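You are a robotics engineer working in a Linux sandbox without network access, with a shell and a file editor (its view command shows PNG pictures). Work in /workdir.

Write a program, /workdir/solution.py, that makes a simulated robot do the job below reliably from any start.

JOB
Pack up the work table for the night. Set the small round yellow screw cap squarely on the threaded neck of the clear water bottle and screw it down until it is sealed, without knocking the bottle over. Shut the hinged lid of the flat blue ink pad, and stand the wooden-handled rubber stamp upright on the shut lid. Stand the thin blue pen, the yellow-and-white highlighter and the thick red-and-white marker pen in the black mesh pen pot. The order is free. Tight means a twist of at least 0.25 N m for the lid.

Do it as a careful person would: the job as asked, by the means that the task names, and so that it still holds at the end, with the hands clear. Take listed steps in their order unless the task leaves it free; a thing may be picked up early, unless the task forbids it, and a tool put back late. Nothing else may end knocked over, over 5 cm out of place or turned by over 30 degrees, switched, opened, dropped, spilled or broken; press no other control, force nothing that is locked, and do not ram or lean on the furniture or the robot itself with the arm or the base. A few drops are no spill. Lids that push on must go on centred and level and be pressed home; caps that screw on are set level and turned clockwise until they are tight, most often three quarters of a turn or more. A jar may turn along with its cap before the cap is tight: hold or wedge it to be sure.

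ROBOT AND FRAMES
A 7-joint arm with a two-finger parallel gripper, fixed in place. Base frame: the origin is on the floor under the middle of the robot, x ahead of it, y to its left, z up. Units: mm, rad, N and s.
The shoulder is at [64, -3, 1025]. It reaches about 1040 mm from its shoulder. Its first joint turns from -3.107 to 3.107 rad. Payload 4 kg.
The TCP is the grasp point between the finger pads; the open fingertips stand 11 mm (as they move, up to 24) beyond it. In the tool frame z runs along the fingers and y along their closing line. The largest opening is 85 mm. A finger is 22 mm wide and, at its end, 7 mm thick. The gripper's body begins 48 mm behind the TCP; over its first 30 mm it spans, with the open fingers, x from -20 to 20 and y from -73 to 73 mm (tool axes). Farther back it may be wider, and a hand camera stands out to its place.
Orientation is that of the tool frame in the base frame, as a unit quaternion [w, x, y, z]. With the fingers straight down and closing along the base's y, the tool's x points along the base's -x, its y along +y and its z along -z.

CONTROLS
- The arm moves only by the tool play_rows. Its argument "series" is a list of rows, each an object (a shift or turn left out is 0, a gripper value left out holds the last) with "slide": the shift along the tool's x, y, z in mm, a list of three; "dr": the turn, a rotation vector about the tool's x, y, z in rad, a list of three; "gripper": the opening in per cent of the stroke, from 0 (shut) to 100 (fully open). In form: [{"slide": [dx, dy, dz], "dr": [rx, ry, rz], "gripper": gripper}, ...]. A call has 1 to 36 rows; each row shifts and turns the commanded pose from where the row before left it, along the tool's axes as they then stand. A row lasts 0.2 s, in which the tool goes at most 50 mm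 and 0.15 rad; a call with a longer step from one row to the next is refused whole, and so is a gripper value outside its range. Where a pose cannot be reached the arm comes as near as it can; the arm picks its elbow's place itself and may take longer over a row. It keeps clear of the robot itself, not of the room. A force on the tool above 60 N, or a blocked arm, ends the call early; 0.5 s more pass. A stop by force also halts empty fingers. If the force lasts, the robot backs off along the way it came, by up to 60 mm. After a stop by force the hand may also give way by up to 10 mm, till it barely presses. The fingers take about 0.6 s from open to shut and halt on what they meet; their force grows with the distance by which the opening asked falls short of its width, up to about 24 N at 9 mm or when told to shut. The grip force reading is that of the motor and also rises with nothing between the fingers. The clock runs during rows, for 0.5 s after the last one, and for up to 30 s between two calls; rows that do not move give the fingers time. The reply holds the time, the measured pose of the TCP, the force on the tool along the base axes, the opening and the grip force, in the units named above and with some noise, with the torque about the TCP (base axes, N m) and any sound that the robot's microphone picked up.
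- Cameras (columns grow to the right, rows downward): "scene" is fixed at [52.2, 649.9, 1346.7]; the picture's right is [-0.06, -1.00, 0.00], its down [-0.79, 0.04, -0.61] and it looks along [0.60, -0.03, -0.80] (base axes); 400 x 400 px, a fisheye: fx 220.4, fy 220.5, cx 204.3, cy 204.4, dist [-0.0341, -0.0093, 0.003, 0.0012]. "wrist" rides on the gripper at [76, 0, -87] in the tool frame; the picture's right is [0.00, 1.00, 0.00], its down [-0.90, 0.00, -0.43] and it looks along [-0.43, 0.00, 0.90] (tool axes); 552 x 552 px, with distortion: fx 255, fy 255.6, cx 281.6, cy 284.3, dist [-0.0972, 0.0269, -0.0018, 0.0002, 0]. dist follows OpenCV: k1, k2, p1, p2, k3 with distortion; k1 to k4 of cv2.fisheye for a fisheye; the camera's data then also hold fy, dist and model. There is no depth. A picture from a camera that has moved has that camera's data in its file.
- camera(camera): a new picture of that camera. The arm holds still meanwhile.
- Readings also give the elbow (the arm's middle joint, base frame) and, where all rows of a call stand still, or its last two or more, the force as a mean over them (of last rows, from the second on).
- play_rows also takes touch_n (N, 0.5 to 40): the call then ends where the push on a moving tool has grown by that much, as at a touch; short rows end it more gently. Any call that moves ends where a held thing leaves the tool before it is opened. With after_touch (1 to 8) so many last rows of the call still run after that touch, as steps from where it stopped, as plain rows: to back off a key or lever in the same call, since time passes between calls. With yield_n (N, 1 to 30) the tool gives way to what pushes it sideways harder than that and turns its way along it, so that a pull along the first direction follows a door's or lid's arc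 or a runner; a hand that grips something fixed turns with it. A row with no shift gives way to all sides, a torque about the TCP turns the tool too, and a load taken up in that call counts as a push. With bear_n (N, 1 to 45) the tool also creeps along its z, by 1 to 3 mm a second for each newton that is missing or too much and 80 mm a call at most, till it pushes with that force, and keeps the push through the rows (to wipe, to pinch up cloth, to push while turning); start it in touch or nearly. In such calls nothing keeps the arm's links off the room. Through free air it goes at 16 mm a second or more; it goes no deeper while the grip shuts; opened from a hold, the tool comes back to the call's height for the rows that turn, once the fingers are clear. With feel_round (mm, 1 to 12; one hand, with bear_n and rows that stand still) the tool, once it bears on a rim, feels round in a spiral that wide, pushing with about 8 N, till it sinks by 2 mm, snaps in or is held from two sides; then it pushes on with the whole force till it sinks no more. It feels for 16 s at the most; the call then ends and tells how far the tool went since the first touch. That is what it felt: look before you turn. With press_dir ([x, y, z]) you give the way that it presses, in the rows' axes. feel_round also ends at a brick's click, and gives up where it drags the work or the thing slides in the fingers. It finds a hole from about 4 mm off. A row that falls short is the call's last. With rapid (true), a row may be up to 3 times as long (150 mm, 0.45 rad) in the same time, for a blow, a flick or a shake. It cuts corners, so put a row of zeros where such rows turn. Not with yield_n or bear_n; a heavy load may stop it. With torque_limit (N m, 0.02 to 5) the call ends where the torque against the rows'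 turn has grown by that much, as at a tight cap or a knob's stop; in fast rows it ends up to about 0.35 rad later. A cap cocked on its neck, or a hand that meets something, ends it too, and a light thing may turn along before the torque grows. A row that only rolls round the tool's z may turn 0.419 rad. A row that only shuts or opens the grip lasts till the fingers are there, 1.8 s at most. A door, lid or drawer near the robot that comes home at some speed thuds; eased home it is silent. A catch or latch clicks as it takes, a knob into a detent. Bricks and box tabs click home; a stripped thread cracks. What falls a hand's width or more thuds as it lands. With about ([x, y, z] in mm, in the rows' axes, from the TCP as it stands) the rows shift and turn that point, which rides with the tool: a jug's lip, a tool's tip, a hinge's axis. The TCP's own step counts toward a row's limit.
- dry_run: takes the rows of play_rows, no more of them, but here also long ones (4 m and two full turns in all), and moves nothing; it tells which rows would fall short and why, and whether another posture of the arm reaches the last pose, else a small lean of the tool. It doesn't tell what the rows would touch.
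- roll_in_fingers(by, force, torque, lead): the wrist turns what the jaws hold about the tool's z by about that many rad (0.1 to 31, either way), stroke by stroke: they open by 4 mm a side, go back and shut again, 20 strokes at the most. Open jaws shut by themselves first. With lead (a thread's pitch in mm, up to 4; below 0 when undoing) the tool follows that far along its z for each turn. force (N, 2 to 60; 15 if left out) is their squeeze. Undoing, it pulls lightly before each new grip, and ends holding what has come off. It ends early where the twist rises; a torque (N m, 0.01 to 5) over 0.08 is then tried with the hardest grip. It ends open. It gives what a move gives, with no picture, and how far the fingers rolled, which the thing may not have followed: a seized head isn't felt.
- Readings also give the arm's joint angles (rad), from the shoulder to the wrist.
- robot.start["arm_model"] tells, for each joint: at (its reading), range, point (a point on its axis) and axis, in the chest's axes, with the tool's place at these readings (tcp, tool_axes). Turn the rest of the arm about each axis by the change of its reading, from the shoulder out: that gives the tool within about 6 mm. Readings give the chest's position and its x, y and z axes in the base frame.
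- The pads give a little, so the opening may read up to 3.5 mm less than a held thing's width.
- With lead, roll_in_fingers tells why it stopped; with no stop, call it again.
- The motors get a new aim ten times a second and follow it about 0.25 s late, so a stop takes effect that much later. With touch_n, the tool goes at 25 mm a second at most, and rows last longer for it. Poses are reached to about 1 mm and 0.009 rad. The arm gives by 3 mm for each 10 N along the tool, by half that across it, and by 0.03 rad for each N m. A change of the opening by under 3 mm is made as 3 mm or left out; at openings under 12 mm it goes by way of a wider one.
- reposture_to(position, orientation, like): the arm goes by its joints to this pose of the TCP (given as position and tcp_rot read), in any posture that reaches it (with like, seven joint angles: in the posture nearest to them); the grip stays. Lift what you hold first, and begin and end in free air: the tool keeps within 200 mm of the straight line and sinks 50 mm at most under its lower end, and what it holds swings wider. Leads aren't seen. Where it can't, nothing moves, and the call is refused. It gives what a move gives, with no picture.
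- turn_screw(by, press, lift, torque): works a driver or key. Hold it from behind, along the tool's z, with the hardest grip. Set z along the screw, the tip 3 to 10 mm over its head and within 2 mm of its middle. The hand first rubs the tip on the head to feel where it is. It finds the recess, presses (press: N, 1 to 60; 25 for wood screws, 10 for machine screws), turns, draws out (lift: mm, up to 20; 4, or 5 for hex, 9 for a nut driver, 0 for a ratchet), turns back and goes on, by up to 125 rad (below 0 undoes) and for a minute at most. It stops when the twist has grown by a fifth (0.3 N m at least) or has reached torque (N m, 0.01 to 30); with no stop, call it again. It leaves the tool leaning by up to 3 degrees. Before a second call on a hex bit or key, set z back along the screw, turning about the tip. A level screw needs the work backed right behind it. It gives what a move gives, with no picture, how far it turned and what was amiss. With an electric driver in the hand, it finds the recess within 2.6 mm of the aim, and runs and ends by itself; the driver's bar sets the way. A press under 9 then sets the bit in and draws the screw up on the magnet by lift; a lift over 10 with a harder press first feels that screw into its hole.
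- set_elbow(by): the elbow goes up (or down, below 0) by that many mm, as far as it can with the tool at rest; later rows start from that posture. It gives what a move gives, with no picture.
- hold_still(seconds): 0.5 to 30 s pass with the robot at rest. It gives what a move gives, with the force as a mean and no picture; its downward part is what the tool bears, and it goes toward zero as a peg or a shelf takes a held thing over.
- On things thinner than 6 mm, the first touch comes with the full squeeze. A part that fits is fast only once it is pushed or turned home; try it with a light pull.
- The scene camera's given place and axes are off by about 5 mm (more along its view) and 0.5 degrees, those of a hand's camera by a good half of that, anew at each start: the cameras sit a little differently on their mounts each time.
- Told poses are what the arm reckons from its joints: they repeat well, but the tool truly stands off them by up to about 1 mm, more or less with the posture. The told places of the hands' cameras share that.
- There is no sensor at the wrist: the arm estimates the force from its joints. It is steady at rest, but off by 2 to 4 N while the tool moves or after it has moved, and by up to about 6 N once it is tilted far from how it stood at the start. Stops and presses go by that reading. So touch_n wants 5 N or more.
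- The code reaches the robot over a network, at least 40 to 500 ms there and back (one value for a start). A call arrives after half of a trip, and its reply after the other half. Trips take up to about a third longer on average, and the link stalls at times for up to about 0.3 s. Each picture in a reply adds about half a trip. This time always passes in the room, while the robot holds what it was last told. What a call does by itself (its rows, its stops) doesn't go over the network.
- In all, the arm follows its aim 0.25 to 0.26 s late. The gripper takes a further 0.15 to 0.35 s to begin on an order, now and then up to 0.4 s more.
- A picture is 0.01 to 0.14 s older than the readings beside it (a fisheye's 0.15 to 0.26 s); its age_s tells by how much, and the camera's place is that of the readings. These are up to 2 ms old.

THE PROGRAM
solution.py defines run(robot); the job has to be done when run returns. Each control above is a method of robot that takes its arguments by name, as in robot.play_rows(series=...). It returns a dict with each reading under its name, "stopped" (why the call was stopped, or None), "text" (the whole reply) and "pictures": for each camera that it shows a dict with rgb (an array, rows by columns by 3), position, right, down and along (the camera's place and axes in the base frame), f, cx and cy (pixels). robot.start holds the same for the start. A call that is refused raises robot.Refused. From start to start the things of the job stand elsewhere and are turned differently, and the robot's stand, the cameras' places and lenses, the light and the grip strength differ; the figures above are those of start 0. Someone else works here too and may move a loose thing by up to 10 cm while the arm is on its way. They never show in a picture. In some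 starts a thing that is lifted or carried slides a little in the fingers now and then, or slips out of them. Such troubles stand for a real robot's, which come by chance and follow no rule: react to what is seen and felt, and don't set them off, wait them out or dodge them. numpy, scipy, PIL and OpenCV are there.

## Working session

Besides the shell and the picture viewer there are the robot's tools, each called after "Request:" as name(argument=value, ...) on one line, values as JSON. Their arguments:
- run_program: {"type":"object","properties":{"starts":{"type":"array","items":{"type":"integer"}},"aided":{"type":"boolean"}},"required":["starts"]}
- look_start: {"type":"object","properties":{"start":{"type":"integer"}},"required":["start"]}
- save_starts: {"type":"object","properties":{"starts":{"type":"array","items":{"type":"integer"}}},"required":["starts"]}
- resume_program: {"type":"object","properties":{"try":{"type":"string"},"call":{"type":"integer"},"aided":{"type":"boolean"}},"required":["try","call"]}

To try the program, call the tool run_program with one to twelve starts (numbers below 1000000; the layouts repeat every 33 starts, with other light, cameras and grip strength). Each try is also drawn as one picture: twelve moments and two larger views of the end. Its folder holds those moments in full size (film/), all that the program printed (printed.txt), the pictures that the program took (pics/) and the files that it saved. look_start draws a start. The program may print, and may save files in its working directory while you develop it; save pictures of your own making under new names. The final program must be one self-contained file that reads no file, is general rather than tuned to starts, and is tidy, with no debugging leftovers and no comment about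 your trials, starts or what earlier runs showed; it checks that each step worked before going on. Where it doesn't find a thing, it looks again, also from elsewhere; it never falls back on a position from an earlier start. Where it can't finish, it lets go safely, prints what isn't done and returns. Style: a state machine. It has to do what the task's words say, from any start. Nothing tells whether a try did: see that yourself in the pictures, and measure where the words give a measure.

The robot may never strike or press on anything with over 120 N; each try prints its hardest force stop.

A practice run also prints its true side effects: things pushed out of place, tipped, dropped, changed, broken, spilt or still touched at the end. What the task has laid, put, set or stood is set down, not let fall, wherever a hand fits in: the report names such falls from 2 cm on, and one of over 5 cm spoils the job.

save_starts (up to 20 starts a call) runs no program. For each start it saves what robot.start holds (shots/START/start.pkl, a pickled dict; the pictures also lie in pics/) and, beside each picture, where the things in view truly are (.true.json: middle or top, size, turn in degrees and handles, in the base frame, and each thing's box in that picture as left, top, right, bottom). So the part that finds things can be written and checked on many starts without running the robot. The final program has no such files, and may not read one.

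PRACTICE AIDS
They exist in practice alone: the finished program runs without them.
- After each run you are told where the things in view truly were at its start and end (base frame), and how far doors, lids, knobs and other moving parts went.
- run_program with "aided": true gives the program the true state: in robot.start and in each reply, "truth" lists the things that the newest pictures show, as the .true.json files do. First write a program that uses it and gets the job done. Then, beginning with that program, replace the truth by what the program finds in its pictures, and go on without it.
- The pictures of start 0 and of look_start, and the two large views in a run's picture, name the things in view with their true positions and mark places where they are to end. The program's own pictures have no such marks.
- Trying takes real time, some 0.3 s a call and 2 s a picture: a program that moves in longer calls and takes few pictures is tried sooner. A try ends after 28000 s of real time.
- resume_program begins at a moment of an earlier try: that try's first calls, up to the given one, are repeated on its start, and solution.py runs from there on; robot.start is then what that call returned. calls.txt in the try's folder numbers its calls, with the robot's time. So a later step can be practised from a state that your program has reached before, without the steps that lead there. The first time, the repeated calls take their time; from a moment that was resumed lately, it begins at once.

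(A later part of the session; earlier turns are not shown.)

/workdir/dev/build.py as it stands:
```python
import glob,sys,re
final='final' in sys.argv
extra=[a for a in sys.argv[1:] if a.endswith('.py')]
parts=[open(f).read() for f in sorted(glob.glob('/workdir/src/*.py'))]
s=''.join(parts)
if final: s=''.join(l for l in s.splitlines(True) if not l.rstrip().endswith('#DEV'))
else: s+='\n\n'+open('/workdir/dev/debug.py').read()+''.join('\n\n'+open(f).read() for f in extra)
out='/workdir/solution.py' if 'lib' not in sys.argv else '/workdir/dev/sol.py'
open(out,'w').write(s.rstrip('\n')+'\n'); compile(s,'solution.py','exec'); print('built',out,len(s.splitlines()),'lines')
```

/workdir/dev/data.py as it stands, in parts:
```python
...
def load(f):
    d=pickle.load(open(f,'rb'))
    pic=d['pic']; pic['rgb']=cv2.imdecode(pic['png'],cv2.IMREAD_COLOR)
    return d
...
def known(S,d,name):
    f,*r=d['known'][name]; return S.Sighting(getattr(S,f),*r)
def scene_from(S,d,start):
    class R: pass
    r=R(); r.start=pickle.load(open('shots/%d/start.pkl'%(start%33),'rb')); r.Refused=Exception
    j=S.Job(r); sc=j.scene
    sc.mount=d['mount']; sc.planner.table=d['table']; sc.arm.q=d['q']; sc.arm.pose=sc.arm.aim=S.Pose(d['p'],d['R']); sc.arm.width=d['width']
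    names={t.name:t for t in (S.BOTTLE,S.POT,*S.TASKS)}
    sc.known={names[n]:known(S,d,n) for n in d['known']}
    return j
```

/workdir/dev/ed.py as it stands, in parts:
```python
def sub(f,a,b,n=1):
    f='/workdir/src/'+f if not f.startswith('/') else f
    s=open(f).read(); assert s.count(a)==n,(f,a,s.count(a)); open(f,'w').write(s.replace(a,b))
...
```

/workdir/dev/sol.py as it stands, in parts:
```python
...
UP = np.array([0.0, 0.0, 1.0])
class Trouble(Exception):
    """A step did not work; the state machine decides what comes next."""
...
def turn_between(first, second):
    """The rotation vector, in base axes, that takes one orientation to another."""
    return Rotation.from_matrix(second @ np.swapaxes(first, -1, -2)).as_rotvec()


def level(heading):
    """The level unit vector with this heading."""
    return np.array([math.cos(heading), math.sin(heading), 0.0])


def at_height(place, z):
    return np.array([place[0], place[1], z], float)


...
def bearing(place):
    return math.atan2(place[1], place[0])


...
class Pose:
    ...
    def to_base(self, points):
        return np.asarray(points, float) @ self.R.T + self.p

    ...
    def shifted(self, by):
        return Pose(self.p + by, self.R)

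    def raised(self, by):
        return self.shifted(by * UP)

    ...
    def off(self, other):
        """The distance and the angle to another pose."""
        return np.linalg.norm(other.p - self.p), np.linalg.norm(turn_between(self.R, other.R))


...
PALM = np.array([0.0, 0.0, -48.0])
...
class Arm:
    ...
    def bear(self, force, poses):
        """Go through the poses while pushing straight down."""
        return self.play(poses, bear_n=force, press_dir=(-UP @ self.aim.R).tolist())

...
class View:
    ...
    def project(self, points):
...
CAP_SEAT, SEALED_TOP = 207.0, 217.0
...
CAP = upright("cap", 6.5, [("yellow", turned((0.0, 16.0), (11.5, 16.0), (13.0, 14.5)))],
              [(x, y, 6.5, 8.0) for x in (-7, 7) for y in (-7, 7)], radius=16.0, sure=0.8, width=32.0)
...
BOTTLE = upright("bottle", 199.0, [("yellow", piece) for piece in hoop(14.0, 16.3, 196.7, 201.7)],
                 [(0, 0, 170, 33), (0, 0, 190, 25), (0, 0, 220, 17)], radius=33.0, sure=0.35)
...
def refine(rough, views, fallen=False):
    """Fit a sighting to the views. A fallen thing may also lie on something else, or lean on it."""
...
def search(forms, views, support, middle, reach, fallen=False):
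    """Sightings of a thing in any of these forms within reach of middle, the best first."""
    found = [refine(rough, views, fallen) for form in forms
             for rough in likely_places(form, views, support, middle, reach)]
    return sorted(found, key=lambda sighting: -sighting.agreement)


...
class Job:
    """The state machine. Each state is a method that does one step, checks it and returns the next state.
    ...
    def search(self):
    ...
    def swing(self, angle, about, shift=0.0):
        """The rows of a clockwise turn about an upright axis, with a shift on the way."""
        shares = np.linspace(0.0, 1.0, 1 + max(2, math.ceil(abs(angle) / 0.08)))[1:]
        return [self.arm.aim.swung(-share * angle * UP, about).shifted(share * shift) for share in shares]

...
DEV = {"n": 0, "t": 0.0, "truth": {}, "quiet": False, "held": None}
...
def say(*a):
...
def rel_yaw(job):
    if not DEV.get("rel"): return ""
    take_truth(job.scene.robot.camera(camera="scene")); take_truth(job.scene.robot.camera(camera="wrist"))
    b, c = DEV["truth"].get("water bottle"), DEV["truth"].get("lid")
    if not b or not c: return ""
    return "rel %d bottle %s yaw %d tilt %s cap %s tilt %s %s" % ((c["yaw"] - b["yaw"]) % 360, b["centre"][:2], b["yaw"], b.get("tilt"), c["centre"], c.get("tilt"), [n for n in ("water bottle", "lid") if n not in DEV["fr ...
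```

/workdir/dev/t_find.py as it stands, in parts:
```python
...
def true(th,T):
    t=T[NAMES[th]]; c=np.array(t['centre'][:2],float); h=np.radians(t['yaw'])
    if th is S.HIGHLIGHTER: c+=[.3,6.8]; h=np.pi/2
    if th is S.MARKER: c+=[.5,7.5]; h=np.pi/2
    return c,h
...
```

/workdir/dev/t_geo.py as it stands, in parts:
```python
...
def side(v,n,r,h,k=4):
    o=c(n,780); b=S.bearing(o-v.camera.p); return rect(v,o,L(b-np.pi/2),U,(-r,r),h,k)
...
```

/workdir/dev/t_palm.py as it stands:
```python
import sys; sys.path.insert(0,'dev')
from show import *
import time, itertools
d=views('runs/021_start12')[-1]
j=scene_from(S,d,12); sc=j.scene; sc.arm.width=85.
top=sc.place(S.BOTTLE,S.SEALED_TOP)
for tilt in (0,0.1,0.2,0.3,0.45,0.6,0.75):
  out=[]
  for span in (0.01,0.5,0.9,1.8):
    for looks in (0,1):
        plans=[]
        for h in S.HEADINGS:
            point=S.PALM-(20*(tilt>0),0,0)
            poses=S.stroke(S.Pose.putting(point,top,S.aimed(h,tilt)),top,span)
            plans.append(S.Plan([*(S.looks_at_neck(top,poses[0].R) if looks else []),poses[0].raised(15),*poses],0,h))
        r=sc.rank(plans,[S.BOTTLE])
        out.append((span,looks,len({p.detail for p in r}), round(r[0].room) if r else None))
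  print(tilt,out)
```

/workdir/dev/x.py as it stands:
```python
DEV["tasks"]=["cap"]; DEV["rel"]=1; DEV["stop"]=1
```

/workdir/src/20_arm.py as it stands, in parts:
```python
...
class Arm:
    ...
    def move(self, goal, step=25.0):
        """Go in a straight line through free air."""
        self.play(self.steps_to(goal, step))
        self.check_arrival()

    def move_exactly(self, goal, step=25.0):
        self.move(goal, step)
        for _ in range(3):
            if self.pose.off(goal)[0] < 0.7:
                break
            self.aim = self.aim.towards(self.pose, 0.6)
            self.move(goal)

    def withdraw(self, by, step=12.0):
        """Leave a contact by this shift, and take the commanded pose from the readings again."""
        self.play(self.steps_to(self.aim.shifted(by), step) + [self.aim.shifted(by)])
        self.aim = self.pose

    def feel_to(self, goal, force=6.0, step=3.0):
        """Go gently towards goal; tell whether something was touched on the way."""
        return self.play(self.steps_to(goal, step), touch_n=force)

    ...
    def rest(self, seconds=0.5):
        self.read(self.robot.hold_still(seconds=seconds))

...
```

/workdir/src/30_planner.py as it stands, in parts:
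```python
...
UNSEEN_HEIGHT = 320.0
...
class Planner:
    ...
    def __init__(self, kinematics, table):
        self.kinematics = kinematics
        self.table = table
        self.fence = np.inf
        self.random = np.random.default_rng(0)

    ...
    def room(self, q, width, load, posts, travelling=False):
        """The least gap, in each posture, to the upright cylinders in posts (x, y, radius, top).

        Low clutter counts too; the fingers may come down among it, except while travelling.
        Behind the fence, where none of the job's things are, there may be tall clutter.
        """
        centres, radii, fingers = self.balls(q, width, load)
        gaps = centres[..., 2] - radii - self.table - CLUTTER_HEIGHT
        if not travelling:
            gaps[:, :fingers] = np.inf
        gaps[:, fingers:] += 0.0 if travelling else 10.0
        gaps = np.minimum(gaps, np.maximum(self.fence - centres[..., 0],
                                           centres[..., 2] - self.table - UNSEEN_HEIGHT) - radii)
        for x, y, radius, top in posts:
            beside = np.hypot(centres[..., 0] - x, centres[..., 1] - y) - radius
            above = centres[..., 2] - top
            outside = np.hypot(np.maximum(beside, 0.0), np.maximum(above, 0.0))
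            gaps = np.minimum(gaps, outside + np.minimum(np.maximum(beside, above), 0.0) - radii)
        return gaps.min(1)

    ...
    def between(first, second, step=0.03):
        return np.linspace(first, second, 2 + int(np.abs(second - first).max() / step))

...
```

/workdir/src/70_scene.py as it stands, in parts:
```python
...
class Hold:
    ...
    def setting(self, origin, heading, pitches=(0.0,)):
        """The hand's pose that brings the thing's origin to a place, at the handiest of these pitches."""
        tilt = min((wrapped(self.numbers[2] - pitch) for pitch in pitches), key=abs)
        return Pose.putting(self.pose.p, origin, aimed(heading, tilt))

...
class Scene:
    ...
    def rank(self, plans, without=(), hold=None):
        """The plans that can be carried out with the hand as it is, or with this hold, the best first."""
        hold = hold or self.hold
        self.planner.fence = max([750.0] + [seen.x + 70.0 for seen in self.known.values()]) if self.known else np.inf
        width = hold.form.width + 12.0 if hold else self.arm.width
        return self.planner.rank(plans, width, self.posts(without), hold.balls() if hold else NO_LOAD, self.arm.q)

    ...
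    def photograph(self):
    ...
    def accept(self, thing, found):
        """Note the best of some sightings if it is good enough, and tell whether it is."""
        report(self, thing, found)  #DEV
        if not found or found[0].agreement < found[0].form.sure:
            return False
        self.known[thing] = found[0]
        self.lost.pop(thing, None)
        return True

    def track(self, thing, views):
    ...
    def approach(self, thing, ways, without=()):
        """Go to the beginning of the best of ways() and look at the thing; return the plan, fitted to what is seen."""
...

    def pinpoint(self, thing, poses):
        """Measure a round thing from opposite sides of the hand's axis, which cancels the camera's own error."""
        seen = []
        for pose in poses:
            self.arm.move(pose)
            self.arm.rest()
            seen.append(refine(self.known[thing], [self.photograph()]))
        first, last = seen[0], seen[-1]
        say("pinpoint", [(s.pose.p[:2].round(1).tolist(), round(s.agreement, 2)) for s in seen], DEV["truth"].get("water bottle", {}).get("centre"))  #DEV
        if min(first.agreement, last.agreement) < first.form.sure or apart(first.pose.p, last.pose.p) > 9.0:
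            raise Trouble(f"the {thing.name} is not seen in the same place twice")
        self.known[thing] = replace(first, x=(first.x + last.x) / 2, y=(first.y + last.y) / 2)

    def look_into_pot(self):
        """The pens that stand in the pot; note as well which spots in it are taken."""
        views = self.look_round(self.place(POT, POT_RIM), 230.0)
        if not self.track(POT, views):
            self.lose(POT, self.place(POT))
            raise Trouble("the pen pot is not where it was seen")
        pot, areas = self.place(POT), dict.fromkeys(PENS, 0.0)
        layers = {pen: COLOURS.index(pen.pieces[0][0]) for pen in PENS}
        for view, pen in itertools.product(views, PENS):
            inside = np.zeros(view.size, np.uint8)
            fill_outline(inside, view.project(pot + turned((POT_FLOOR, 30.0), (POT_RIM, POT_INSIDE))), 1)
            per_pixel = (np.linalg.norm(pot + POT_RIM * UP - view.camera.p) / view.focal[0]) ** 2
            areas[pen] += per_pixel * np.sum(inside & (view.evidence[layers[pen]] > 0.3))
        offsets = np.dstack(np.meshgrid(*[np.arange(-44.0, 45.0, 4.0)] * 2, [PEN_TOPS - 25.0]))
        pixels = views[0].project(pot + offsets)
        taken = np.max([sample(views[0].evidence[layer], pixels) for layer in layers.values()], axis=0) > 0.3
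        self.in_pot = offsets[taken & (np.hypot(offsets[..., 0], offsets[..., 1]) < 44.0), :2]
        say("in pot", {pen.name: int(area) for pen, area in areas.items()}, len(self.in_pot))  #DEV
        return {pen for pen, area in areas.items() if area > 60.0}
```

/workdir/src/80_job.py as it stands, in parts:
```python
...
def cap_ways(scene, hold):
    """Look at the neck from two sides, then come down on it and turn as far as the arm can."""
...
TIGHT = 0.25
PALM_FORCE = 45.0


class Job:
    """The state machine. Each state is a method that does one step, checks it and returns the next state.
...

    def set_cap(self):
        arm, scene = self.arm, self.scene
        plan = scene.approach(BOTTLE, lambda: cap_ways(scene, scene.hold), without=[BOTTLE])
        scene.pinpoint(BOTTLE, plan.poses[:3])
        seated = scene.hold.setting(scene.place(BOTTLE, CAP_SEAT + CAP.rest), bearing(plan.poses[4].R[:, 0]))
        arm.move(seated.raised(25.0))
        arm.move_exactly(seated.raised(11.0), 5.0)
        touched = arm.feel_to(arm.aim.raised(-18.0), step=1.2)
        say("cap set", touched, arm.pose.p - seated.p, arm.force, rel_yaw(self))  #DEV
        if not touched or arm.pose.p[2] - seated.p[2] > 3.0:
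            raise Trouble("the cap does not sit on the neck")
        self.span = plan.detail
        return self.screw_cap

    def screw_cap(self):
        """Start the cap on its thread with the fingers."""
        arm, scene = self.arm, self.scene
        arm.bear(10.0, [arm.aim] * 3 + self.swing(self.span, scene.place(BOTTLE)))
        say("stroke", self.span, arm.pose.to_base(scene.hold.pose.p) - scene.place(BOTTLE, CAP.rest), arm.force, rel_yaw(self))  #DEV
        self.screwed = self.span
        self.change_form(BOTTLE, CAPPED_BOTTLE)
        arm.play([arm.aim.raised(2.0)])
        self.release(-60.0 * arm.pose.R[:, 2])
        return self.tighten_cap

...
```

View /workdir/runs/021_start12/film.png

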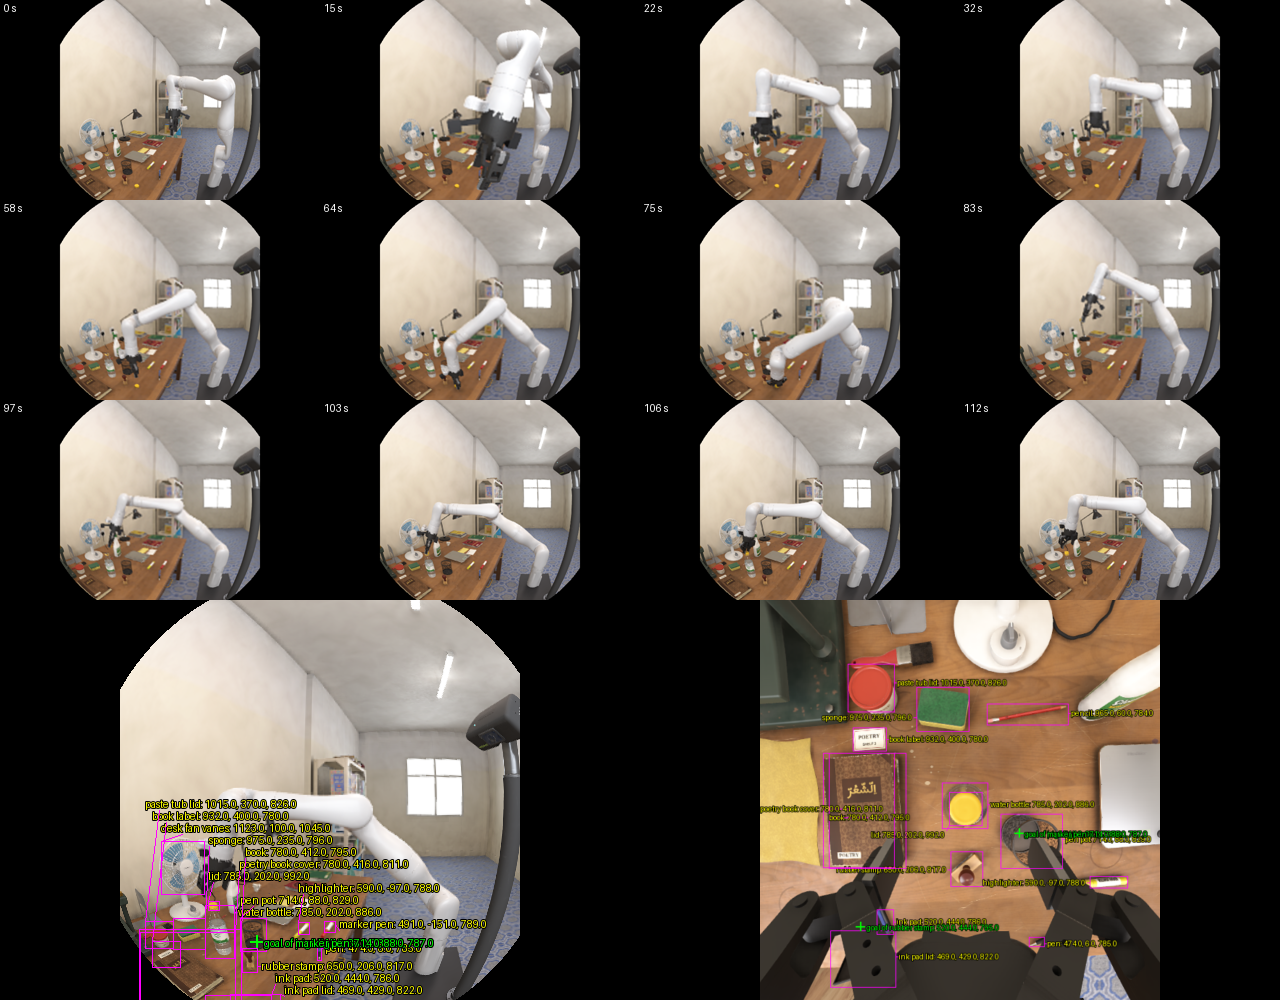

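```bash
cd /workdir && cat > /tmp/p.py <<'EOF'
import sys; sys.path.insert(0,'/workdir/dev')
from ed import *
sub('30_planner.py','''        Behind the fence, where none of the job's things are, there may be tall clutter.
''','''        Towards the fence, behind all of the job's things, there may be tall clutter.
''')
sub('30_planner.py','''np.maximum(self.fence - centres[..., 0],
                                           centres[..., 2] - self.table - UNSEEN_HEIGHT) - radii)''','''np.maximum((self.fence - centres[..., 0] - radii) / 3.0,
                                           centres[..., 2] - radii - self.table - UNSEEN_HEIGHT))''')
sub('70_scene.py','''        self.planner.fence = max([750.0] + [seen.x + 70.0 for seen in self.known.values()]) if self.known else np.inf
''','')
sub('70_scene.py','''        self.known[thing] = found[0]
        self.lost.pop(thing, None)
''','''        self.known[thing] = found[0]
        self.lost.pop(thing, None)
        self.planner.fence = max(self.planner.fence, found[0].x + 145.0)
''')
sub('30_planner.py','self.fence = np.inf','self.fence = 820.0')
between('70_scene.py','    def pinpoint(self','    def look_into_pot','''    def pinpoint(self, thing, poses):
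        """Measure a round thing from several sides of the hand's axis; the camera's own error is the same in each."""
        views, seen = [], []
        for pose in poses:
            self.arm.move(pose)
            self.arm.rest()
            views.append(self.photograph())
            seen.append(refine(self.known[thing], views[-1:]))

        def misfit(guess):
            place = at_height(guess, seen[0].pose.p[2])
            return np.concatenate([view.project(place) + guess[2:] - view.project(one.pose.p)
                                   for view, one in zip(views, seen)])

        best = least_squares(misfit, [seen[0].x, seen[0].y, 0.0, 0.0])
        say("pinpoint", best.x, np.abs(best.fun).max(), [round(s.agreement, 2) for s in seen], DEV["truth"].get("water bottle", {}).get("centre"), "axis", self.arm.pose.R[:, 2])  #DEV
        if min(one.agreement for one in seen) < seen[0].form.sure or np.abs(best.fun).max() > 1.5:
            raise Trouble(f"the {thing.name} is not seen in the same place each time")
        self.known[thing] = replace(seen[0], x=best.x[0], y=best.x[1])

''')
sub('20_arm.py','''    def move_exactly(self, goal, step=25.0):
        self.move(goal, step)
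        for _ in range(3):
            if self.pose.off(goal)[0] < 0.7:''','''    def move_exactly(self, goal, step=25.0, within=0.7):
        self.move(goal, step)
        for _ in range(3):
            if self.pose.off(goal)[0] < within:''')
between('80_job.py','    def set_cap(self','    def screw_cap','''    def set_cap(self):
        """Lower the cap onto the neck. Where it lands on the rim, lift it and try a little to one side."""
        arm, scene = self.arm, self.scene
        plan = scene.approach(BOTTLE, lambda: cap_ways(scene, scene.hold), without=[BOTTLE])
        scene.pinpoint(BOTTLE, plan.poses[:3])
        heading, self.span = bearing(plan.poses[4].R[:, 0]), plan.detail
        seated = scene.hold.setting(scene.place(BOTTLE, CAP_SEAT + CAP.rest), heading)
        arm.move(seated.raised(25.0))
        for distance, angle in SEAT_SEARCH:
            arm.move_exactly(seated.raised(11.0).shifted(distance * level(heading + angle)), 5.0, within=0.4)
            touched = arm.feel_to(arm.aim.raised(-18.0), step=1.2)
            say("cap set", touched, arm.pose.p - seated.p, arm.force, rel_yaw(self))  #DEV
            if not touched:
                break
            if arm.pose.p[2] - seated.p[2] < 3.0:
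                x, y, _ = arm.pose.to_base(scene.hold.pose.p)
                scene.known[BOTTLE] = replace(scene.known[BOTTLE], x=x, y=y)
                return self.screw_cap
            arm.withdraw(5.0 * UP, 3.0)
        raise Trouble("the cap does not sit on the neck")

''')
sub('80_job.py','''PALM_FORCE = 45.0
''','''PALM_FORCE = 45.0
SEAT_SEARCH = [(0.0, 0.0)] + [(distance, math.pi * (1.0 + 2.0 * (i + 1) // 2 * (-1) ** i / count))
                              for distance, count in ((1.5, 6), (2.9, 10)) for i in range(count)]
''')
sub('80_job.py','''SEAT_SEARCH = [(0.0, 0.0)] + [(distance, math.pi * (1.0 + 2.0 * (i + 1) // 2 * (-1) ** i / count))
                              for distance, count in ((1.5, 6), (2.9, 10)) for i in range(count)]
''','''SEAT_SEARCH = [(distance, angle) for distance, count in ((0.0, 1), (1.5, 6), (2.9, 10))
               for angle in np.linspace(-math.pi, math.pi, count, endpoint=False)]
''')
EOF
python3 /tmp/p.py && python3 dev/build.py lib && sed -i 's/^    return j$/    sc.planner.fence=max([820.]+[k.x+145 for k in sc.known.values()])\n    return j/' dev/data.py && python3 dev/t_palm.py
```

```text
built /workdir/dev/sol.py 1817 lines
0 [(0.01, 0, 0, None), (0.01, 1, 0, None), (0.5, 0, 0, None), (0.5, 1, 0, None), (0.9, 0, 0, None), (0.9, 1, 0, None), (1.8, 0, 0, None), (1.8, 1, 0, None)]
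0.1 [(0.01, 0, 0, None), (0.01, 1, 0, None), (0.5, 0, 0, None), (0.5, 1, 0, None), (0.9, 0, 0, None), (0.9, 1, 0, None), (1.8, 0, 0, None), (1.8, 1, 0, None)]
0.2 [(0.01, 0, 0, None), (0.01, 1, 0, None), (0.5, 0, 0, None), (0.5, 1, 0, None), (0.9, 0, 0, None), (0.9, 1, 0, None), (1.8, 0, 0, None), (1.8, 1, 0, None)]
0.3 [(0.01, 0, 0, None), (0.01, 1, 0, None), (0.5, 0, 0, None), (0.5, 1, 0, None), (0.9, 0, 0, None), (0.9, 1, 0, None), (1.8, 0, 0, None), (1.8, 1, 0, None)]
0.45 [(0.01, 0, 5, 19), (0.01, 1, 5, 19), (0.5, 0, 4, 18), (0.5, 1, 3, 18), (0.9, 0, 2, 18), (0.9, 1, 2, 18), (1.8, 0, 0, None), (1.8, 1, 0, None)]
0.6 [(0.01, 0, 6, 23), (0.01, 1, 6, 23), (0.5, 0, 5, 22), (0.5, 1, 4, 22), (0.9, 0, 4, 22), (0.9, 1, 3, 22), (1.8, 0, 1, 22), (1.8, 1, 1, 22)]
0.75 [(0.01, 0, 7, 28), (0.01, 1, 6, 28), (0.5, 0, 5, 22), (0.5, 1, 5, 22), (0.9, 0, 4, 23), (0.9, 1, 4, 23), (1.8, 0, 2, 22), (1.8, 1, 2, 22)]
```

```bash
cd /workdir && python3 dev/build.py dev/x.py
```

```text
built /workdir/solution.py 1820 lines
```

Request:
run_program(starts=[1,12,31], aided=true)

```text
start 1: the program ran to its end; ended at 177 s after 99 calls; force stops 0; side effects: none; picture: runs/024_start1/film.png
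truly, at the start (base frame, mm): water bottle middle [455.0, 8.0, 886.0], turned 70.0 degrees; ink pad lid middle [545.0, 455.0, 822.0], turned to 110.0 degrees (shut 0.0, open 180.0); rubber stamp middle [691.0, 267.0, 817.0], turned -96.0 degrees; ink pad middle [496.0, 477.0, 786.0], turned -114.0 degrees; pen middle [582.0, 78.0, 785.0], turned 177.0 degrees; pen pot middle [757.0, 2.0, 829.0], turned 97.0 degrees; highlighter middle [590.0, -97.0, 788.0], turned 0.0 degrees; marker pen middle [491.0, -151.0, 789.0], turned 0.0 degrees; marker pen cap middle [492.0, -99.0, 789.0], turned 0.0 degrees; lid middle [560.0, 200.0, 786.0], turned -90.0 degrees
truly, at the end (base frame, mm): water bottle middle [446.0, 4.0, 886.0], turned -98.0 degrees; ink pad lid middle [545.0, 455.0, 822.0], turned to 110.0 degrees (shut 0.0, open 180.0); rubber stamp middle [691.0, 267.0, 817.0], turned -96.0 degrees; ink pad middle [496.0, 477.0, 786.0], turned -114.0 degrees; pen middle [582.0, 78.0, 785.0], turned 177.0 degrees; pen pot middle [757.0, 2.0, 829.0], turned 97.0 degrees; highlighter middle [590.0, -97.0, 788.0], turned 0.0 degrees; lid middle [446.0, 4.0, 990.0], turned -23.0 degrees; highlighter cap middle [591.0, -50.0, 788.0], turned 0.0 degrees; middle table drawer middle [598.0, -25.0, 657.0], slid to 0.0 (shut 0.0, open 330.0); kitchen scale tare button middle [694.0, -225.0, 799.0], slid to -0.0 (shut 0.0, open 2.0); kitchen scale middle [780.0, -170.0, 789.0], turned -90.0 degrees
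truly, parts that move: ink pad lid turns from 0 (shut) to 180 (open) degrees: 110 at the start, 110 to 110 on the way, 110 at the end; poetry book cover turns from 0 (shut) to 180 (open) degrees: -0 at the start, -0 to -0 on the way, -0 at the end; middle table drawer slides from 0 (shut) to 330 (open) mm: 0 at the start, 0 to 0 on the way, 0 at the end; left table drawer slides from 0 (shut) to 330 (open) mm: 0 at the start, 0 to 0 on the way, 0 at the end; kitchen scale tare button slides from 0 (shut) to 2 (open) mm: -0 at the start, -0 to -0 on the way, -0 at the end
Trouble with sealing the bottle: the hand did not get where it was sent.

start 12: the program ran to its end; ended at 159 s after 86 calls; force stops 0; side effects: water/cap is still touched; picture: runs/024_start12/film.png
truly, at the start (base frame, mm): water bottle middle [784.0, 201.0, 886.0], turned -150.0 degrees; ink pad lid middle [469.0, 429.0, 822.0], turned to 110.0 degrees (shut 0.0, open 180.0); rubber stamp middle [650.0, 206.0, 817.0], turned 128.0 degrees; ink pad middle [520.0, 444.0, 786.0], turned 106.0 degrees; pen middle [474.0, 6.0, 785.0], turned 110.0 degrees; pen pot middle [714.0, 88.0, 829.0], turned 19.0 degrees; highlighter middle [590.0, -97.0, 788.0], turned 0.0 degrees; marker pen middle [491.0, -151.0, 789.0], turned 0.0 degrees; marker pen cap middle [492.0, -99.0, 789.0], turned 0.0 degrees; highlighter cap middle [591.0, -50.0, 788.0], turned 0.0 degrees
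truly, at the end (base frame, mm): water bottle middle [785.0, 200.0, 886.0], turned -150.0 degrees; ink pad lid middle [469.0, 429.0, 822.0], turned to 110.0 degrees (shut 0.0, open 180.0); rubber stamp middle [650.0, 206.0, 817.0], turned 128.0 degrees; ink pad middle [520.0, 444.0, 786.0], turned 106.0 degrees; pen middle [474.0, 6.0, 785.0], turned 110.0 degrees; pen pot middle [714.0, 88.0, 829.0], turned 19.0 degrees; highlighter middle [590.0, -97.0, 788.0], turned 0.0 degrees; marker pen middle [491.0, -151.0, 789.0], turned 0.0 degrees; lid middle [785.0, 200.0, 992.0], turned -103.0 degrees; sponge middle [975.0, 235.0, 796.0]; poetry book cover middle [780.0, 416.0, 811.0], turned to -0.0 degrees (shut 0.0, open 180.0); book middle [780.0, 412.0, 795.0], turned -90.0 degrees; book label middle [932.0, 400.0, 780.0], turned -90.0 degrees; paste tub lid middle [1015.0, 370.0, 826.0], turned -90.0 degrees; pencil middle [965.0, 60.0, 784.0], turned -81.0 degrees; paste tub middle [1015.0, 370.0, 804.0], turned -90.0 degrees
truly, parts that move: ink pad lid turns from 0 (shut) to 180 (open) degrees: 110 at the start, 110 to 110 on the way, 110 at the end; poetry book cover turns from 0 (shut) to 180 (open) degrees: -0 at the start, -0 to -0 on the way, -0 at the end; middle table drawer slides from 0 (shut) to 330 (open) mm: 0 at the start, 0 to 0 on the way, 0 at the end; left table drawer slides from 0 (shut) to 330 (open) mm: 0 at the start, 0 to 0 on the way, 0 at the end; desk fan vanes turns from 0 (shut) to 180 (open) degrees: -0 at the start, -0 to -0 on the way, -0 at the end
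Trouble with sealing the bottle: the palm does not meet the cap as it should.

start 31: the program ran to its end; ended at 228 s after 111 calls; force stops 0; side effects: water/cap is still touched; picture: runs/024_start31/film.png
truly, at the start (base frame, mm): water bottle middle [794.0, 243.0, 886.0], turned -92.0 degrees; ink pad lid middle [469.0, 426.0, 822.0], turned to 110.0 degrees (shut 0.0, open 180.0); rubber stamp middle [634.0, 276.0, 817.0], turned -173.0 degrees; ink pad middle [522.0, 423.0, 786.0], turned 86.0 degrees; pen middle [684.0, 95.0, 785.0], turned 90.0 degrees; pen pot middle [793.0, 112.0, 829.0], turned 168.0 degrees; highlighter middle [590.0, -47.0, 788.0], turned 0.0 degrees; marker pen middle [491.0, -101.0, 789.0], turned 0.0 degrees; marker pen cap middle [492.0, -49.0, 789.0], turned 0.0 degrees; highlighter cap middle [591.0, 0.0, 788.0], turned 0.0 degrees; kitchen scale tare button middle [694.0, -175.0, 799.0], slid to -0.0 (shut 0.0, open 2.0)
truly, at the end (base frame, mm): water bottle middle [795.0, 244.0, 886.0], turned -98.0 degrees; ink pad lid middle [469.0, 426.0, 822.0], turned to 110.0 degrees (shut 0.0, open 180.0); rubber stamp middle [634.0, 276.0, 817.0], turned -173.0 degrees; ink pad middle [522.0, 423.0, 786.0], turned 86.0 degrees; pen middle [684.0, 95.0, 785.0], turned 90.0 degrees; pen pot middle [793.0, 112.0, 829.0], turned 168.0 degrees; highlighter middle [590.0, -47.0, 788.0], turned 0.0 degrees; marker pen middle [491.0, -101.0, 789.0], turned 0.0 degrees; sponge middle [975.0, 285.0, 796.0]; poetry book cover middle [780.0, 466.0, 811.0], turned to -0.0 degrees (shut 0.0, open 180.0); book middle [780.0, 462.0, 795.0], turned -90.0 degrees; paste tub lid middle [1015.0, 420.0, 826.0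], turned -90.0 degrees; book label middle [932.0, 450.0, 780.0], turned -90.0 degrees; pencil middle [965.0, 110.0, 784.0], turned -81.0 degrees; paste tub middle [1015.0, 420.0, 804.0], turned -90.0 degrees; desk fan speed dial middle [1095.0, 150.0, 827.0], turned to 0.0 degrees (shut 0.0, open 120.0)
truly, parts that move: ink pad lid turns from 0 (shut) to 180 (open) degrees: 110 at the start, 110 to 110 on the way, 110 at the end; kitchen scale tare button slides from 0 (shut) to 2 (open) mm: -0 at the start, -0 to -0 on the way, -0 at the end; poetry book cover turns from 0 (shut) to 180 (open) degrees: -0 at the start, -0 to -0 on the way, -0 at the end; middle table drawer slides from 0 (shut) to 330 (open) mm: 0 at the start, 0 to 0 on the way, 0 at the end; left table drawer slides from 0 (shut) to 330 (open) mm: 0 at the start, 0 to 0 on the way, 0 at the end; desk fan vanes turns from 0 (shut) to 180 (open) degrees: -0 at the start, -0 to -0 on the way, -0 at the end; desk fan speed dial turns from 0 (shut) to 120 (open) degrees: 0 at the start, 0 to 0 on the way, 0 at the end
Trouble with sealing the bottle: the palm does not meet the cap as it should.
```

```bash
cd /workdir && for s in 1 12 31; do echo "--- $s"; sed -n '/== pick/,$p' runs/024_start$s/log.txt | grep -v "held\|\] go" | cut -c1-230 ; done
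```

```text
--- 1
[32] == pick cap
[53] find CAP 0.99/0.00 [559.2,199.4]    err -0.8,-0.6,2.9 tilt 0 v7 
[60] came down True -1.89 [-1.5,0.1,1.3]
[62] grip 31.10 [-1.84,0.14,-1.68]
[74] grip 31.70 [0.08,0.65,-0.05]
[77] == set_cap cap
[81] find BOTTLE 0.54/0.00 [453.,8.5]    err -2.0,0.5 v9 
[94] pinpoint [453.9,7.7,0.1,1.3] 0.23 [0.5, 0.57, 0.74] [455.0, 8.0, 886.0] axis [0.,0.,-1.]
[101] cap set True [0.26,0.58,-0.4] [-0.3,-1.8,0.6] rel 329 bottle [455.0, 9.0] yaw 70 tilt 0 cap [455.0, 9.0, 993.0] tilt 0 []
[101] == screw_cap cap
[113] stroke 3.80 [1.3,-0.1,204.] [-1.2,-1.2,11.8] rel 118 bottle [455.0, 8.0] yaw 63 tilt 0 cap [456.0, 8.0, 991.0] tilt 1 []
[118] == tighten_cap cap
[122] find CAPPED_BOTTLE 0.94/0.00 [453.7,9.5]    err -1.3,1.5 v13 
[135] pinpoint [453.6,8.2,0.1,1.6] 0.08 [0.94, 0.95, 0.95] [455.0, 8.0, 886.0] axis [0.,-0.,-1.]
[141] palm [-0.29,0.18,-0.37]
[168] palm end [-1.82,0.81,-0.49] [-5.16,3.4,-0.37] [-5.6,-4.,44.1] 0.18 rel 75 bottle [449.0, 7.0] yaw -98 tilt 2 cap [451.0, 10.0, 991.0] tilt 2 []
[170] MOVED lid [451.0, 10.0, 991.0] -> [444.0, 1.0, 990.0] -23.00 -23.00 1
[177] REACH ['out of reach, approached as far as the arm can: row 23 (row 23: joint 6, 7 at its end (1 is at the shoulder); short by 1.0 mm and 0.087 rad)']
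[177] off 3.06 0.51 [-1.15,-1.7,-2.27] [-0.,-0.01,0.51] [0.78,1.3,2.18,1.84,-1.11,2.05,-3.06] [-1.6,-1.4,-1.4]
[177] TROUBLE the hand did not get where it was sent
--- 12
[32] == pick cap
[58] find CAP 0.99/0.00 [560.9,197.9]    err 0.9,-2.1,0.6 tilt 0 v7 
[64] came down True -0.22 [-0.2,-0.7,0.1]
[67] grip 31.60 [-0.65,-0.6,0.]
[76] grip 31.20 [-0.21,0.2,0.29]
[79] == set_cap cap
[86] find BOTTLE 0.77/0.00 [784.2,201.7]    err 0.2,0.7 v9 
[98] pinpoint [784.5,200.2,1.5,0.5] 0.16 [0.72, 0.72, 0.83] [784.0, 201.0, 886.0] axis [0.28,0.26,-0.92]
[105] cap set True [-0.53,-0.55,-1.1] [0.8,0.9,1.3] rel 143 bottle [784.0, 200.0] yaw -150 tilt 0 cap [783.0, 200.0, 993.0] tilt 0 []
[105] == screw_cap cap
[108] stroke 0.80 [1.,-0.3,205.7] [0.3,-0.1,8.8] rel 98 bottle [785.0, 200.0] yaw -150 tilt 0 cap [785.0, 200.0, 992.0] tilt 0 []
[112] == tighten_cap cap
[120] find CAPPED_BOTTLE 0.96/0.00 [785.4,202.]    err 0.4,2.0 v13 
[132] pinpoint [785.2,200.,1.6,1.] 0.05 [0.96, 0.97, 0.99] [785.0, 200.0, 886.0] axis [0.3,0.31,-0.9]
[140] palm [-0.05,0.06,-2.39]
[144] STOPPED stopped in row 2: the arm was blocked (hand on something outside); the commanded pose is n
[147] STOPPED stopped in row 3: the arm was blocked (hand on something outside); the commanded pose is n
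[150] STOPPED stopped in row 3: the arm was blocked (hand on something outside); the commanded pose is n
[150] palm end [2.37,-0.37,-3.24] [2.37,-0.37,-3.24] [0.6,1.,3.7] 0.15 rel 47 bottle [786.0, 201.0] yaw -150 tilt 1 cap [787.0, 201.0, 992.0] tilt 1 []
[159] TROUBLE the palm does not meet the cap as it should
--- 31
[36] == pick cap
[63] find CAP 0.84/0.00 [561.,250.1]    err 1.0,0.1,1.1 tilt 0 v7 
[74] came down True -0.34 [0.1,-0.8,0.3]
[76] grip 31.50 [-0.4,-0.54,-0.8]
[88] grip 31.20 [1.22,0.71,1.4]
[92] == set_cap cap
[99] find BOTTLE 0.67/0.00 [796.6,245.7]    err 2.6,2.7 v9 
[115] pinpoint [795.6,244.1,0.5,1.] 0.23 [0.69, 0.67, 0.65] [794.0, 243.0, 886.0] axis [0.38,0.36,-0.85]
[122] cap set True [0.23,0.27,6.1] [-0.7,0.8,3.4] rel 85 bottle [794.0, 243.0] yaw -92 tilt 0 cap [796.0, 243.0, 1000.0] tilt 0 []
[134] cap set True [-1.27,-0.83,-0.3] [0.9,0.5,2.1] rel 84 bottle [794.0, 242.0] yaw -92 tilt 0 cap [794.0, 242.0, 993.0] tilt 0 []
[134] == screw_cap cap
[138] stroke 0.80 [0.8,0.2,206.3] [1.6,-0.2,9.] rel 43 bottle [795.0, 243.0] yaw -97 tilt 0 cap [795.0, 243.0, 993.0] tilt 0 []
[145] == tighten_cap cap
[153] find CAPPED_BOTTLE 0.84/0.41 [797.9,246.4]    err 2.9,3.4 v13 
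[168] pinpoint [797.1,244.7,0.6,1.1] 0.17 [0.87, 0.95, 0.98] [795.0, 243.0, 886.0] axis [0.4,0.4,-0.83]
[180] palm [0.33,-0.69,-2.79]
[185] STOPPED stopped in row 2: the arm was blocked (hand on something outside); the commanded pose is n
[189] STOPPED stopped in row 3: the arm was blocked (hand on something outside); the commanded pose is n
[192] STOPPED stopped in row 3: the arm was blocked (hand on something outside); the commanded pose is n
[192] palm end [1.94,-0.75,-3.45] [1.94,-0.75,-3.45] [0.1,-1.2,5.2] -0.14 rel 353 bottle [797.0, 244.0] yaw -98 tilt 1 cap [798.0, 244.0, 992.0] tilt 1 []
[204] palm [0.3,0.34,-3.59]
[209] STOPPED stopped in row 2: the arm was blocked (hand on something outside); the commanded pose is n
[213] STOPPED stopped in row 3: the arm was blocked (hand on something outside); the commanded pose is n
[216] STOPPED stopped in row 3: the arm was blocked (hand on something outside); the commanded pose is n
[216] palm end [3.19,-1.68,-3.75] [3.19,-1.68,-3.75] [-0.3,-0.7,5.7] -0.10 rel 302 bottle [797.0, 244.0] yaw -98 tilt 1 cap [799.0, 243.0, 992.0] tilt 1 []
[228] TROUBLE the palm does not meet the cap as it should
```

```bash
cd /workdir && sed -n '62,86p' runs/024_start12/calls.txt | tr '\n' ';'; echo; sed -n '62,99p' runs/024_start1/calls.txt | tr '\n' ';'; ls runs/024_start12/film; cat dev/e4.py; python3 - <<'EOF'
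import json,glob,numpy as np
r=[]
for s in range(33):
    for f in glob.glob('shots/%d/pics/*scene.true.json'%s):
        j=json.load(open(f)); j=j if isinstance(j,list) else j.get('things',j)
        for t in j:
            if t['name']=='water bottle': r.append((int(np.hypot(t['centre'][0]-64,t['centre'][1]+3)),s))
print(sorted(r))
EOF
```

```text
62 126.3 s play_rows;63 127.3 s hold_still;64 127.3 s camera;65 131.2 s play_rows;66 132.2 s hold_still;67 132.3 s camera;68 133.5 s play_rows;69 134.7 s play_rows;70 135.4 s play_rows;71 136.2 s play_rows;72 139.9 s play_rows;73 140.9 s play_rows;74 141.8 s play_rows;75 142.8 s play_rows;76 144.3 s play_rows;77 145.4 s play_rows;78 147.1 s play_rows;79 148.2 s play_rows;80 149.9 s play_rows;81 149.9 s camera;82 150.0 s camera;83 151.6 s play_rows;84 152.9 s play_rows;85 155.3 s play_rows;86 158.8 s play_rows;
62 124.3 s hold_still;63 124.4 s camera;64 128.4 s play_rows;65 129.6 s hold_still;66 129.8 s camera;67 133.8 s play_rows;68 135.0 s hold_still;69 135.1 s camera;70 136.6 s play_rows;71 137.8 s play_rows;72 140.8 s play_rows;73 141.9 s play_rows;74 142.9 s play_rows;75 144.0 s play_rows;76 145.1 s play_rows;77 146.4 s play_rows;78 147.6 s play_rows;79 148.9 s play_rows;80 150.2 s play_rows;81 151.4 s play_rows;82 152.7 s play_rows;83 154.0 s play_rows;84 155.3 s play_rows;85 156.7 s play_rows;86 157.9 s play_rows;87 159.2 s play_rows;88 160.5 s play_rows;89 161.7 s play_rows;90 163.0 s play_rows;91 164.3 s play_rows;92 165.5 s play_rows;93 166.8 s play_rows;94 168.1 s play_rows;95 168.3 s camera;96 168.5 s camera;97 170.3 s play_rows;98 171.8 s play_rows;99 177.3 s play_rows;00_0s.png
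01_15s.png
02_32s.png
03_58s.png
04_69s.png
05_84s.png
06_105s.png
07_108s.png
08_120s.png
09_135s.png
10_150s.png
11_159s.png
def run(robot):
    job=Job(robot); arm=job.arm; scene=job.scene; scene.planner.table=780.5
    take_truth(robot.camera(camera="wrist"))
    axis=np.array([*DEV["truth"]["water bottle"]["centre"][:2],0.0]); top=at_height(axis,780.5+217)
    say(arm.q, arm.width, axis)
    h=bearing(arm.pose.R[:,0]); start=Pose.putting(PALM,top,aimed(h))
    def tz(): return (arm.torque - np.cross(at_height(axis, 997) - arm.pose.p, arm.force) / 1000.0)[2]
    def stats(name,v): say(name,"mean %.3f sd %.3f n %d"%(np.mean(v),np.std(v),len(v)),np.array(v))
    arm.move(start.raised(15))
    for sign in (1,-1):
        v=[]
        for i in range(12): arm.play(job.swing(sign*0.15,axis)); v.append(tz())
        stats("free %d"%sign,v)
    for lim in (0.05,0.1,0.15,0.2):
        arm.play(job.swing(0.4,axis),torque_limit=lim); say("free limit",lim,arm.stopped,tz())
    arm.move(start.raised(12))
    for force in (15.,25.,35.,45.):
        take_truth(robot.camera(camera="wrist")); c=DEV["truth"]["lid"]["centre"]; axis=np.array([c[0],c[1],0.]); top=at_height(axis,997.5); start=Pose.putting(PALM,top,aimed(h))
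        arm.move_exactly(start.raised(12)); arm.feel_to(arm.aim.raised(-20),step=1.5)
        for k in range(3):
            off=(top-arm.pose.to_base(PALM))*(1,1,0)
            arm.bear(force,[arm.aim.shifted(off*s) for s in (.25,.5,.75,1,1,1)]); say("press",arm.pose.to_base(PALM)-top,arm.force)
        v=[]
        for i in range(14):
            off=(top-arm.pose.to_base(PALM))*(1,1,0); ax=arm.aim.to_base(PALM)
            arm.bear(force,job.swing(0.15,ax)); v.append(tz())
        stats("palm %d"%force,v); say(arm.pose.to_base(PALM)-top,arm.force,rel_yaw(job))
        if force==45:
            for lim in (0.5,0.4,0.3,0.25,0.2):
                arm.play(job.swing(-0.03,arm.aim.to_base(PALM)),bear_n=force)
                arm.play(job.swing(0.25,arm.aim.to_base(PALM)),torque_limit=lim,bear_n=force); say("limit",lim,arm.stopped,tz(),arm.force)
            say(rel_yaw(job))
        arm.withdraw(30*UP,5.0)
        arm.move(start.raised(30).towards(arm.aim,0.5)); arm.move(start.raised(30))
[(294, 14), (301, 13), (305, 20), (337, 9), (351, 15), (374, 11), (383, 28), (391, 1), (416, 32), (422, 21), (454, 6), (467, 24), (512, 25), (519, 2), (529, 3), (529, 7), (533, 27), (537, 19), (544, 4), (545, 5), (547, 8), (550, 22), (555, 30), (557, 16), (564, 23), (569, 0), (569, 17), (576, 29), (577, 10), (577, 18), (589, 26), (748, 12), (770, 31)]
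```

```bash
cd /workdir && grep -h "rel " runs/017_start1/log.txt runs/020_start1/log.txt runs/020_start1/printed.txt | cut -c1-200; grep -h "palm\|press" runs/020_start1/log.txt | cut -c1-200
```

```text
[102] stroke 205.60 [0.86,0.47] [0.,-2.,8.1] [0.52,0.04,-0.06] rel 265 bottle [455.0, 9.0] yaw 70 tilt 0 cap [455.0, 9.0, 992.0] tilt 0 []
[120] stroke 204.20 [0.56,0.13] [-0.4,1.1,8.5] [0.18,-0.04,0.24] rel 175 bottle [455.0, 8.0] yaw 68 tilt 0 cap [454.0, 8.0, 991.0] tilt 1 []
[138] stroke 203.30 [-0.76,-1.55] [-2.3,-1.4,11.5] [0.17,0.26,0.] rel 109 bottle [453.0, 4.0] yaw 43 tilt 1 cap [453.0, 6.0, 991.0] tilt 1 []
[160] twist [-0.04,-0.33,0.15] [-4.5,1.9,43.1] [4.2,2.,215.4] rel 105 bottle [455.0, 6.0] yaw 32 tilt 0 cap [455.0, 6.0, 990.0] tilt 0 []
[162] twist [-0.18,-0.3,0.28] [-0.3,-0.9,41.5] [6.1,0.4,215.4] rel 100 bottle [456.0, 5.0] yaw 22 tilt 0 cap [456.0, 5.0, 990.0] tilt 0 []
[164] twist [-0.21,-0.05,0.15] [0.6,-2.6,42.3] [5.4,-1.4,215.4] rel 94 bottle [455.0, 5.0] yaw 13 tilt 0 cap [455.0, 5.0, 990.0] tilt 0 []
[176] twist [0.13,-0.36,0.32] [-0.2,2.9,40.2] [5.,2.,215.5] rel 95 bottle [459.0, 6.0] yaw -2 tilt 0 cap [459.0, 6.0, 990.0] tilt 0 []
[178] twist [-0.08,-0.36,0.27] [-0.8,-2.3,40.5] [5.2,-1.3,215.4] rel 94 bottle [458.0, 3.0] yaw -17 tilt 0 cap [458.0, 3.0, 990.0] tilt 0 []
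[180] twist [0.,-0.04,0.32] [-2.7,-4.,41.8] [3.9,-1.,215.4] rel 94 bottle [456.0, 4.0] yaw -32 tilt 0 cap [456.0, 4.0, 990.0] tilt 0 []
[191] twist [0.08,-0.36,0.09] [-2.1,4.8,40.3] [5.1,3.1,215.3] rel 94 bottle [460.0, 8.0] yaw -46 tilt 0 cap [460.0, 8.0, 990.0] tilt 0 []
[193] twist [-0.22,-0.23,0.18] [0.7,-2.2,43.] [7.,-1.4,215.3] rel 94 bottle [461.0, 4.0] yaw -61 tilt 0 cap [461.0, 4.0, 990.0] tilt 0 []
[195] twist [0.05,-0.09,0.34] [-4.1,-1.9,43.2] [5.,-0.9,215.4] rel 93 bottle [458.0, 4.0] yaw -76 tilt 0 cap [458.0, 4.0, 990.0] tilt 0 []
[215] [0.14,-0.31,-1.21] [-1.2,-0.1,17.] rel 99 bottle [454.0, 4.0] yaw -66 tilt 0 cap [454.0, 4.0, 990.0] tilt 0 []
[251] [1.03,-1.41,-1.5] [-0.9,0.3,25.1] rel 94 bottle [455.0, 5.0] yaw -179 tilt 0 cap [455.0, 5.0, 990.0] tilt 0 []
[285] [3.03,0.37,-1.71] [-0.4,-2.2,33.9] rel 88 bottle [458.0, 6.0] yaw 69 tilt 0 cap [458.0, 6.0, 990.0] tilt 0 []
[318] [0.75,-0.33,-1.61] [-1.1,-2.8,45.1] rel 86 bottle [459.0, 8.0] yaw -46 tilt 0 cap [459.0, 8.0, 990.0] tilt 0 []
[331] rel 86 bottle [467.0, 7.0] yaw -86 tilt 0 cap [467.0, 7.0, 990.0] tilt 0 []
[196] press [0.73,-0.05,-1.1] [-2.,-1.2,15.6]
[198] press [0.72,-0.1,-1.1] [-0.9,-1.,14.5]
[199] press [0.69,-0.14,-1.1] [-0.,-1.7,14.8]
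[215] palm 15 mean 0.129 sd 0.089 n 14 [0.14,-0.04,0.12,0.07,0.1,0.14,0.08,0.27,0.03,0.17,0.2,0.29,0.04,0.2]
[232] press [0.95,0.79,-1.6] [-3.6,0.8,25.2]
[234] press [0.55,0.79,-1.6] [-1.3,2.2,24.5]
[236] press [0.65,0.29,-1.6] [-1.4,3.,24.9]
[251] palm 25 mean 0.272 sd 0.097 n 14 [0.14,0.29,0.21,0.16,0.16,0.43,0.33,0.27,0.22,0.37,0.23,0.19,0.43,0.39]
[266] press [0.75,-0.14,-1.51] [-6.5,-2.,27.5]
[268] press [0.39,-0.27,-1.51] [-7.2,-2.5,34.]
[270] press [0.15,-0.44,-1.41] [-6.2,-2.7,34.6]
[285] palm 35 mean 0.281 sd 0.055 n 14 [0.2,0.29,0.25,0.35,0.34,0.17,0.33,0.25,0.32,0.26,0.32,0.21,0.33,0.31]
[299] press [1.98,-0.45,-1.31] [-8.,-2.8,44.2]
[301] press [1.48,-0.45,-1.71] [-5.5,-2.7,44.7]
[303] press [1.51,-0.41,-1.71] [-2.2,-2.6,45.3]
[318] palm 45 mean 0.395 sd 0.104 n 14 [0.31,0.39,0.29,0.57,0.3,0.45,0.46,0.32,0.5,0.29,0.61,0.36,0.38,0.29]
```

```bash
cd /workdir && cat > dev/e6.py <<'EOF'
def run(robot):
    job=Job(robot); arm=job.arm; scene=job.scene; DEV["rel"]=1
    arm.opening=85.
    point=PALM-(20,0,0); top=arm.pose.to_base(point); R0=arm.pose.R
    say("start",top,arm.q,arm.force,rel_yaw(job))
    for f in (10,20,30,35,40,45):
        for k in range(2):
            back=0.8*(top-arm.pose.to_base(point))*(1,1,0)
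            arm.bear(f,job.swing(0.0,top,back))
            say(f,"meas",arm.pose.to_base(point)-top,"aim",arm.aim.to_base(point)-top,"turn",turn_between(R0,arm.pose.R)*100,arm.force,arm.torque,rel_yaw(job)[:60])
            if arm.stopped: return
EOF
python3 dev/build.py dev/e6.py
```

```text
built /workdir/solution.py 1830 lines
```

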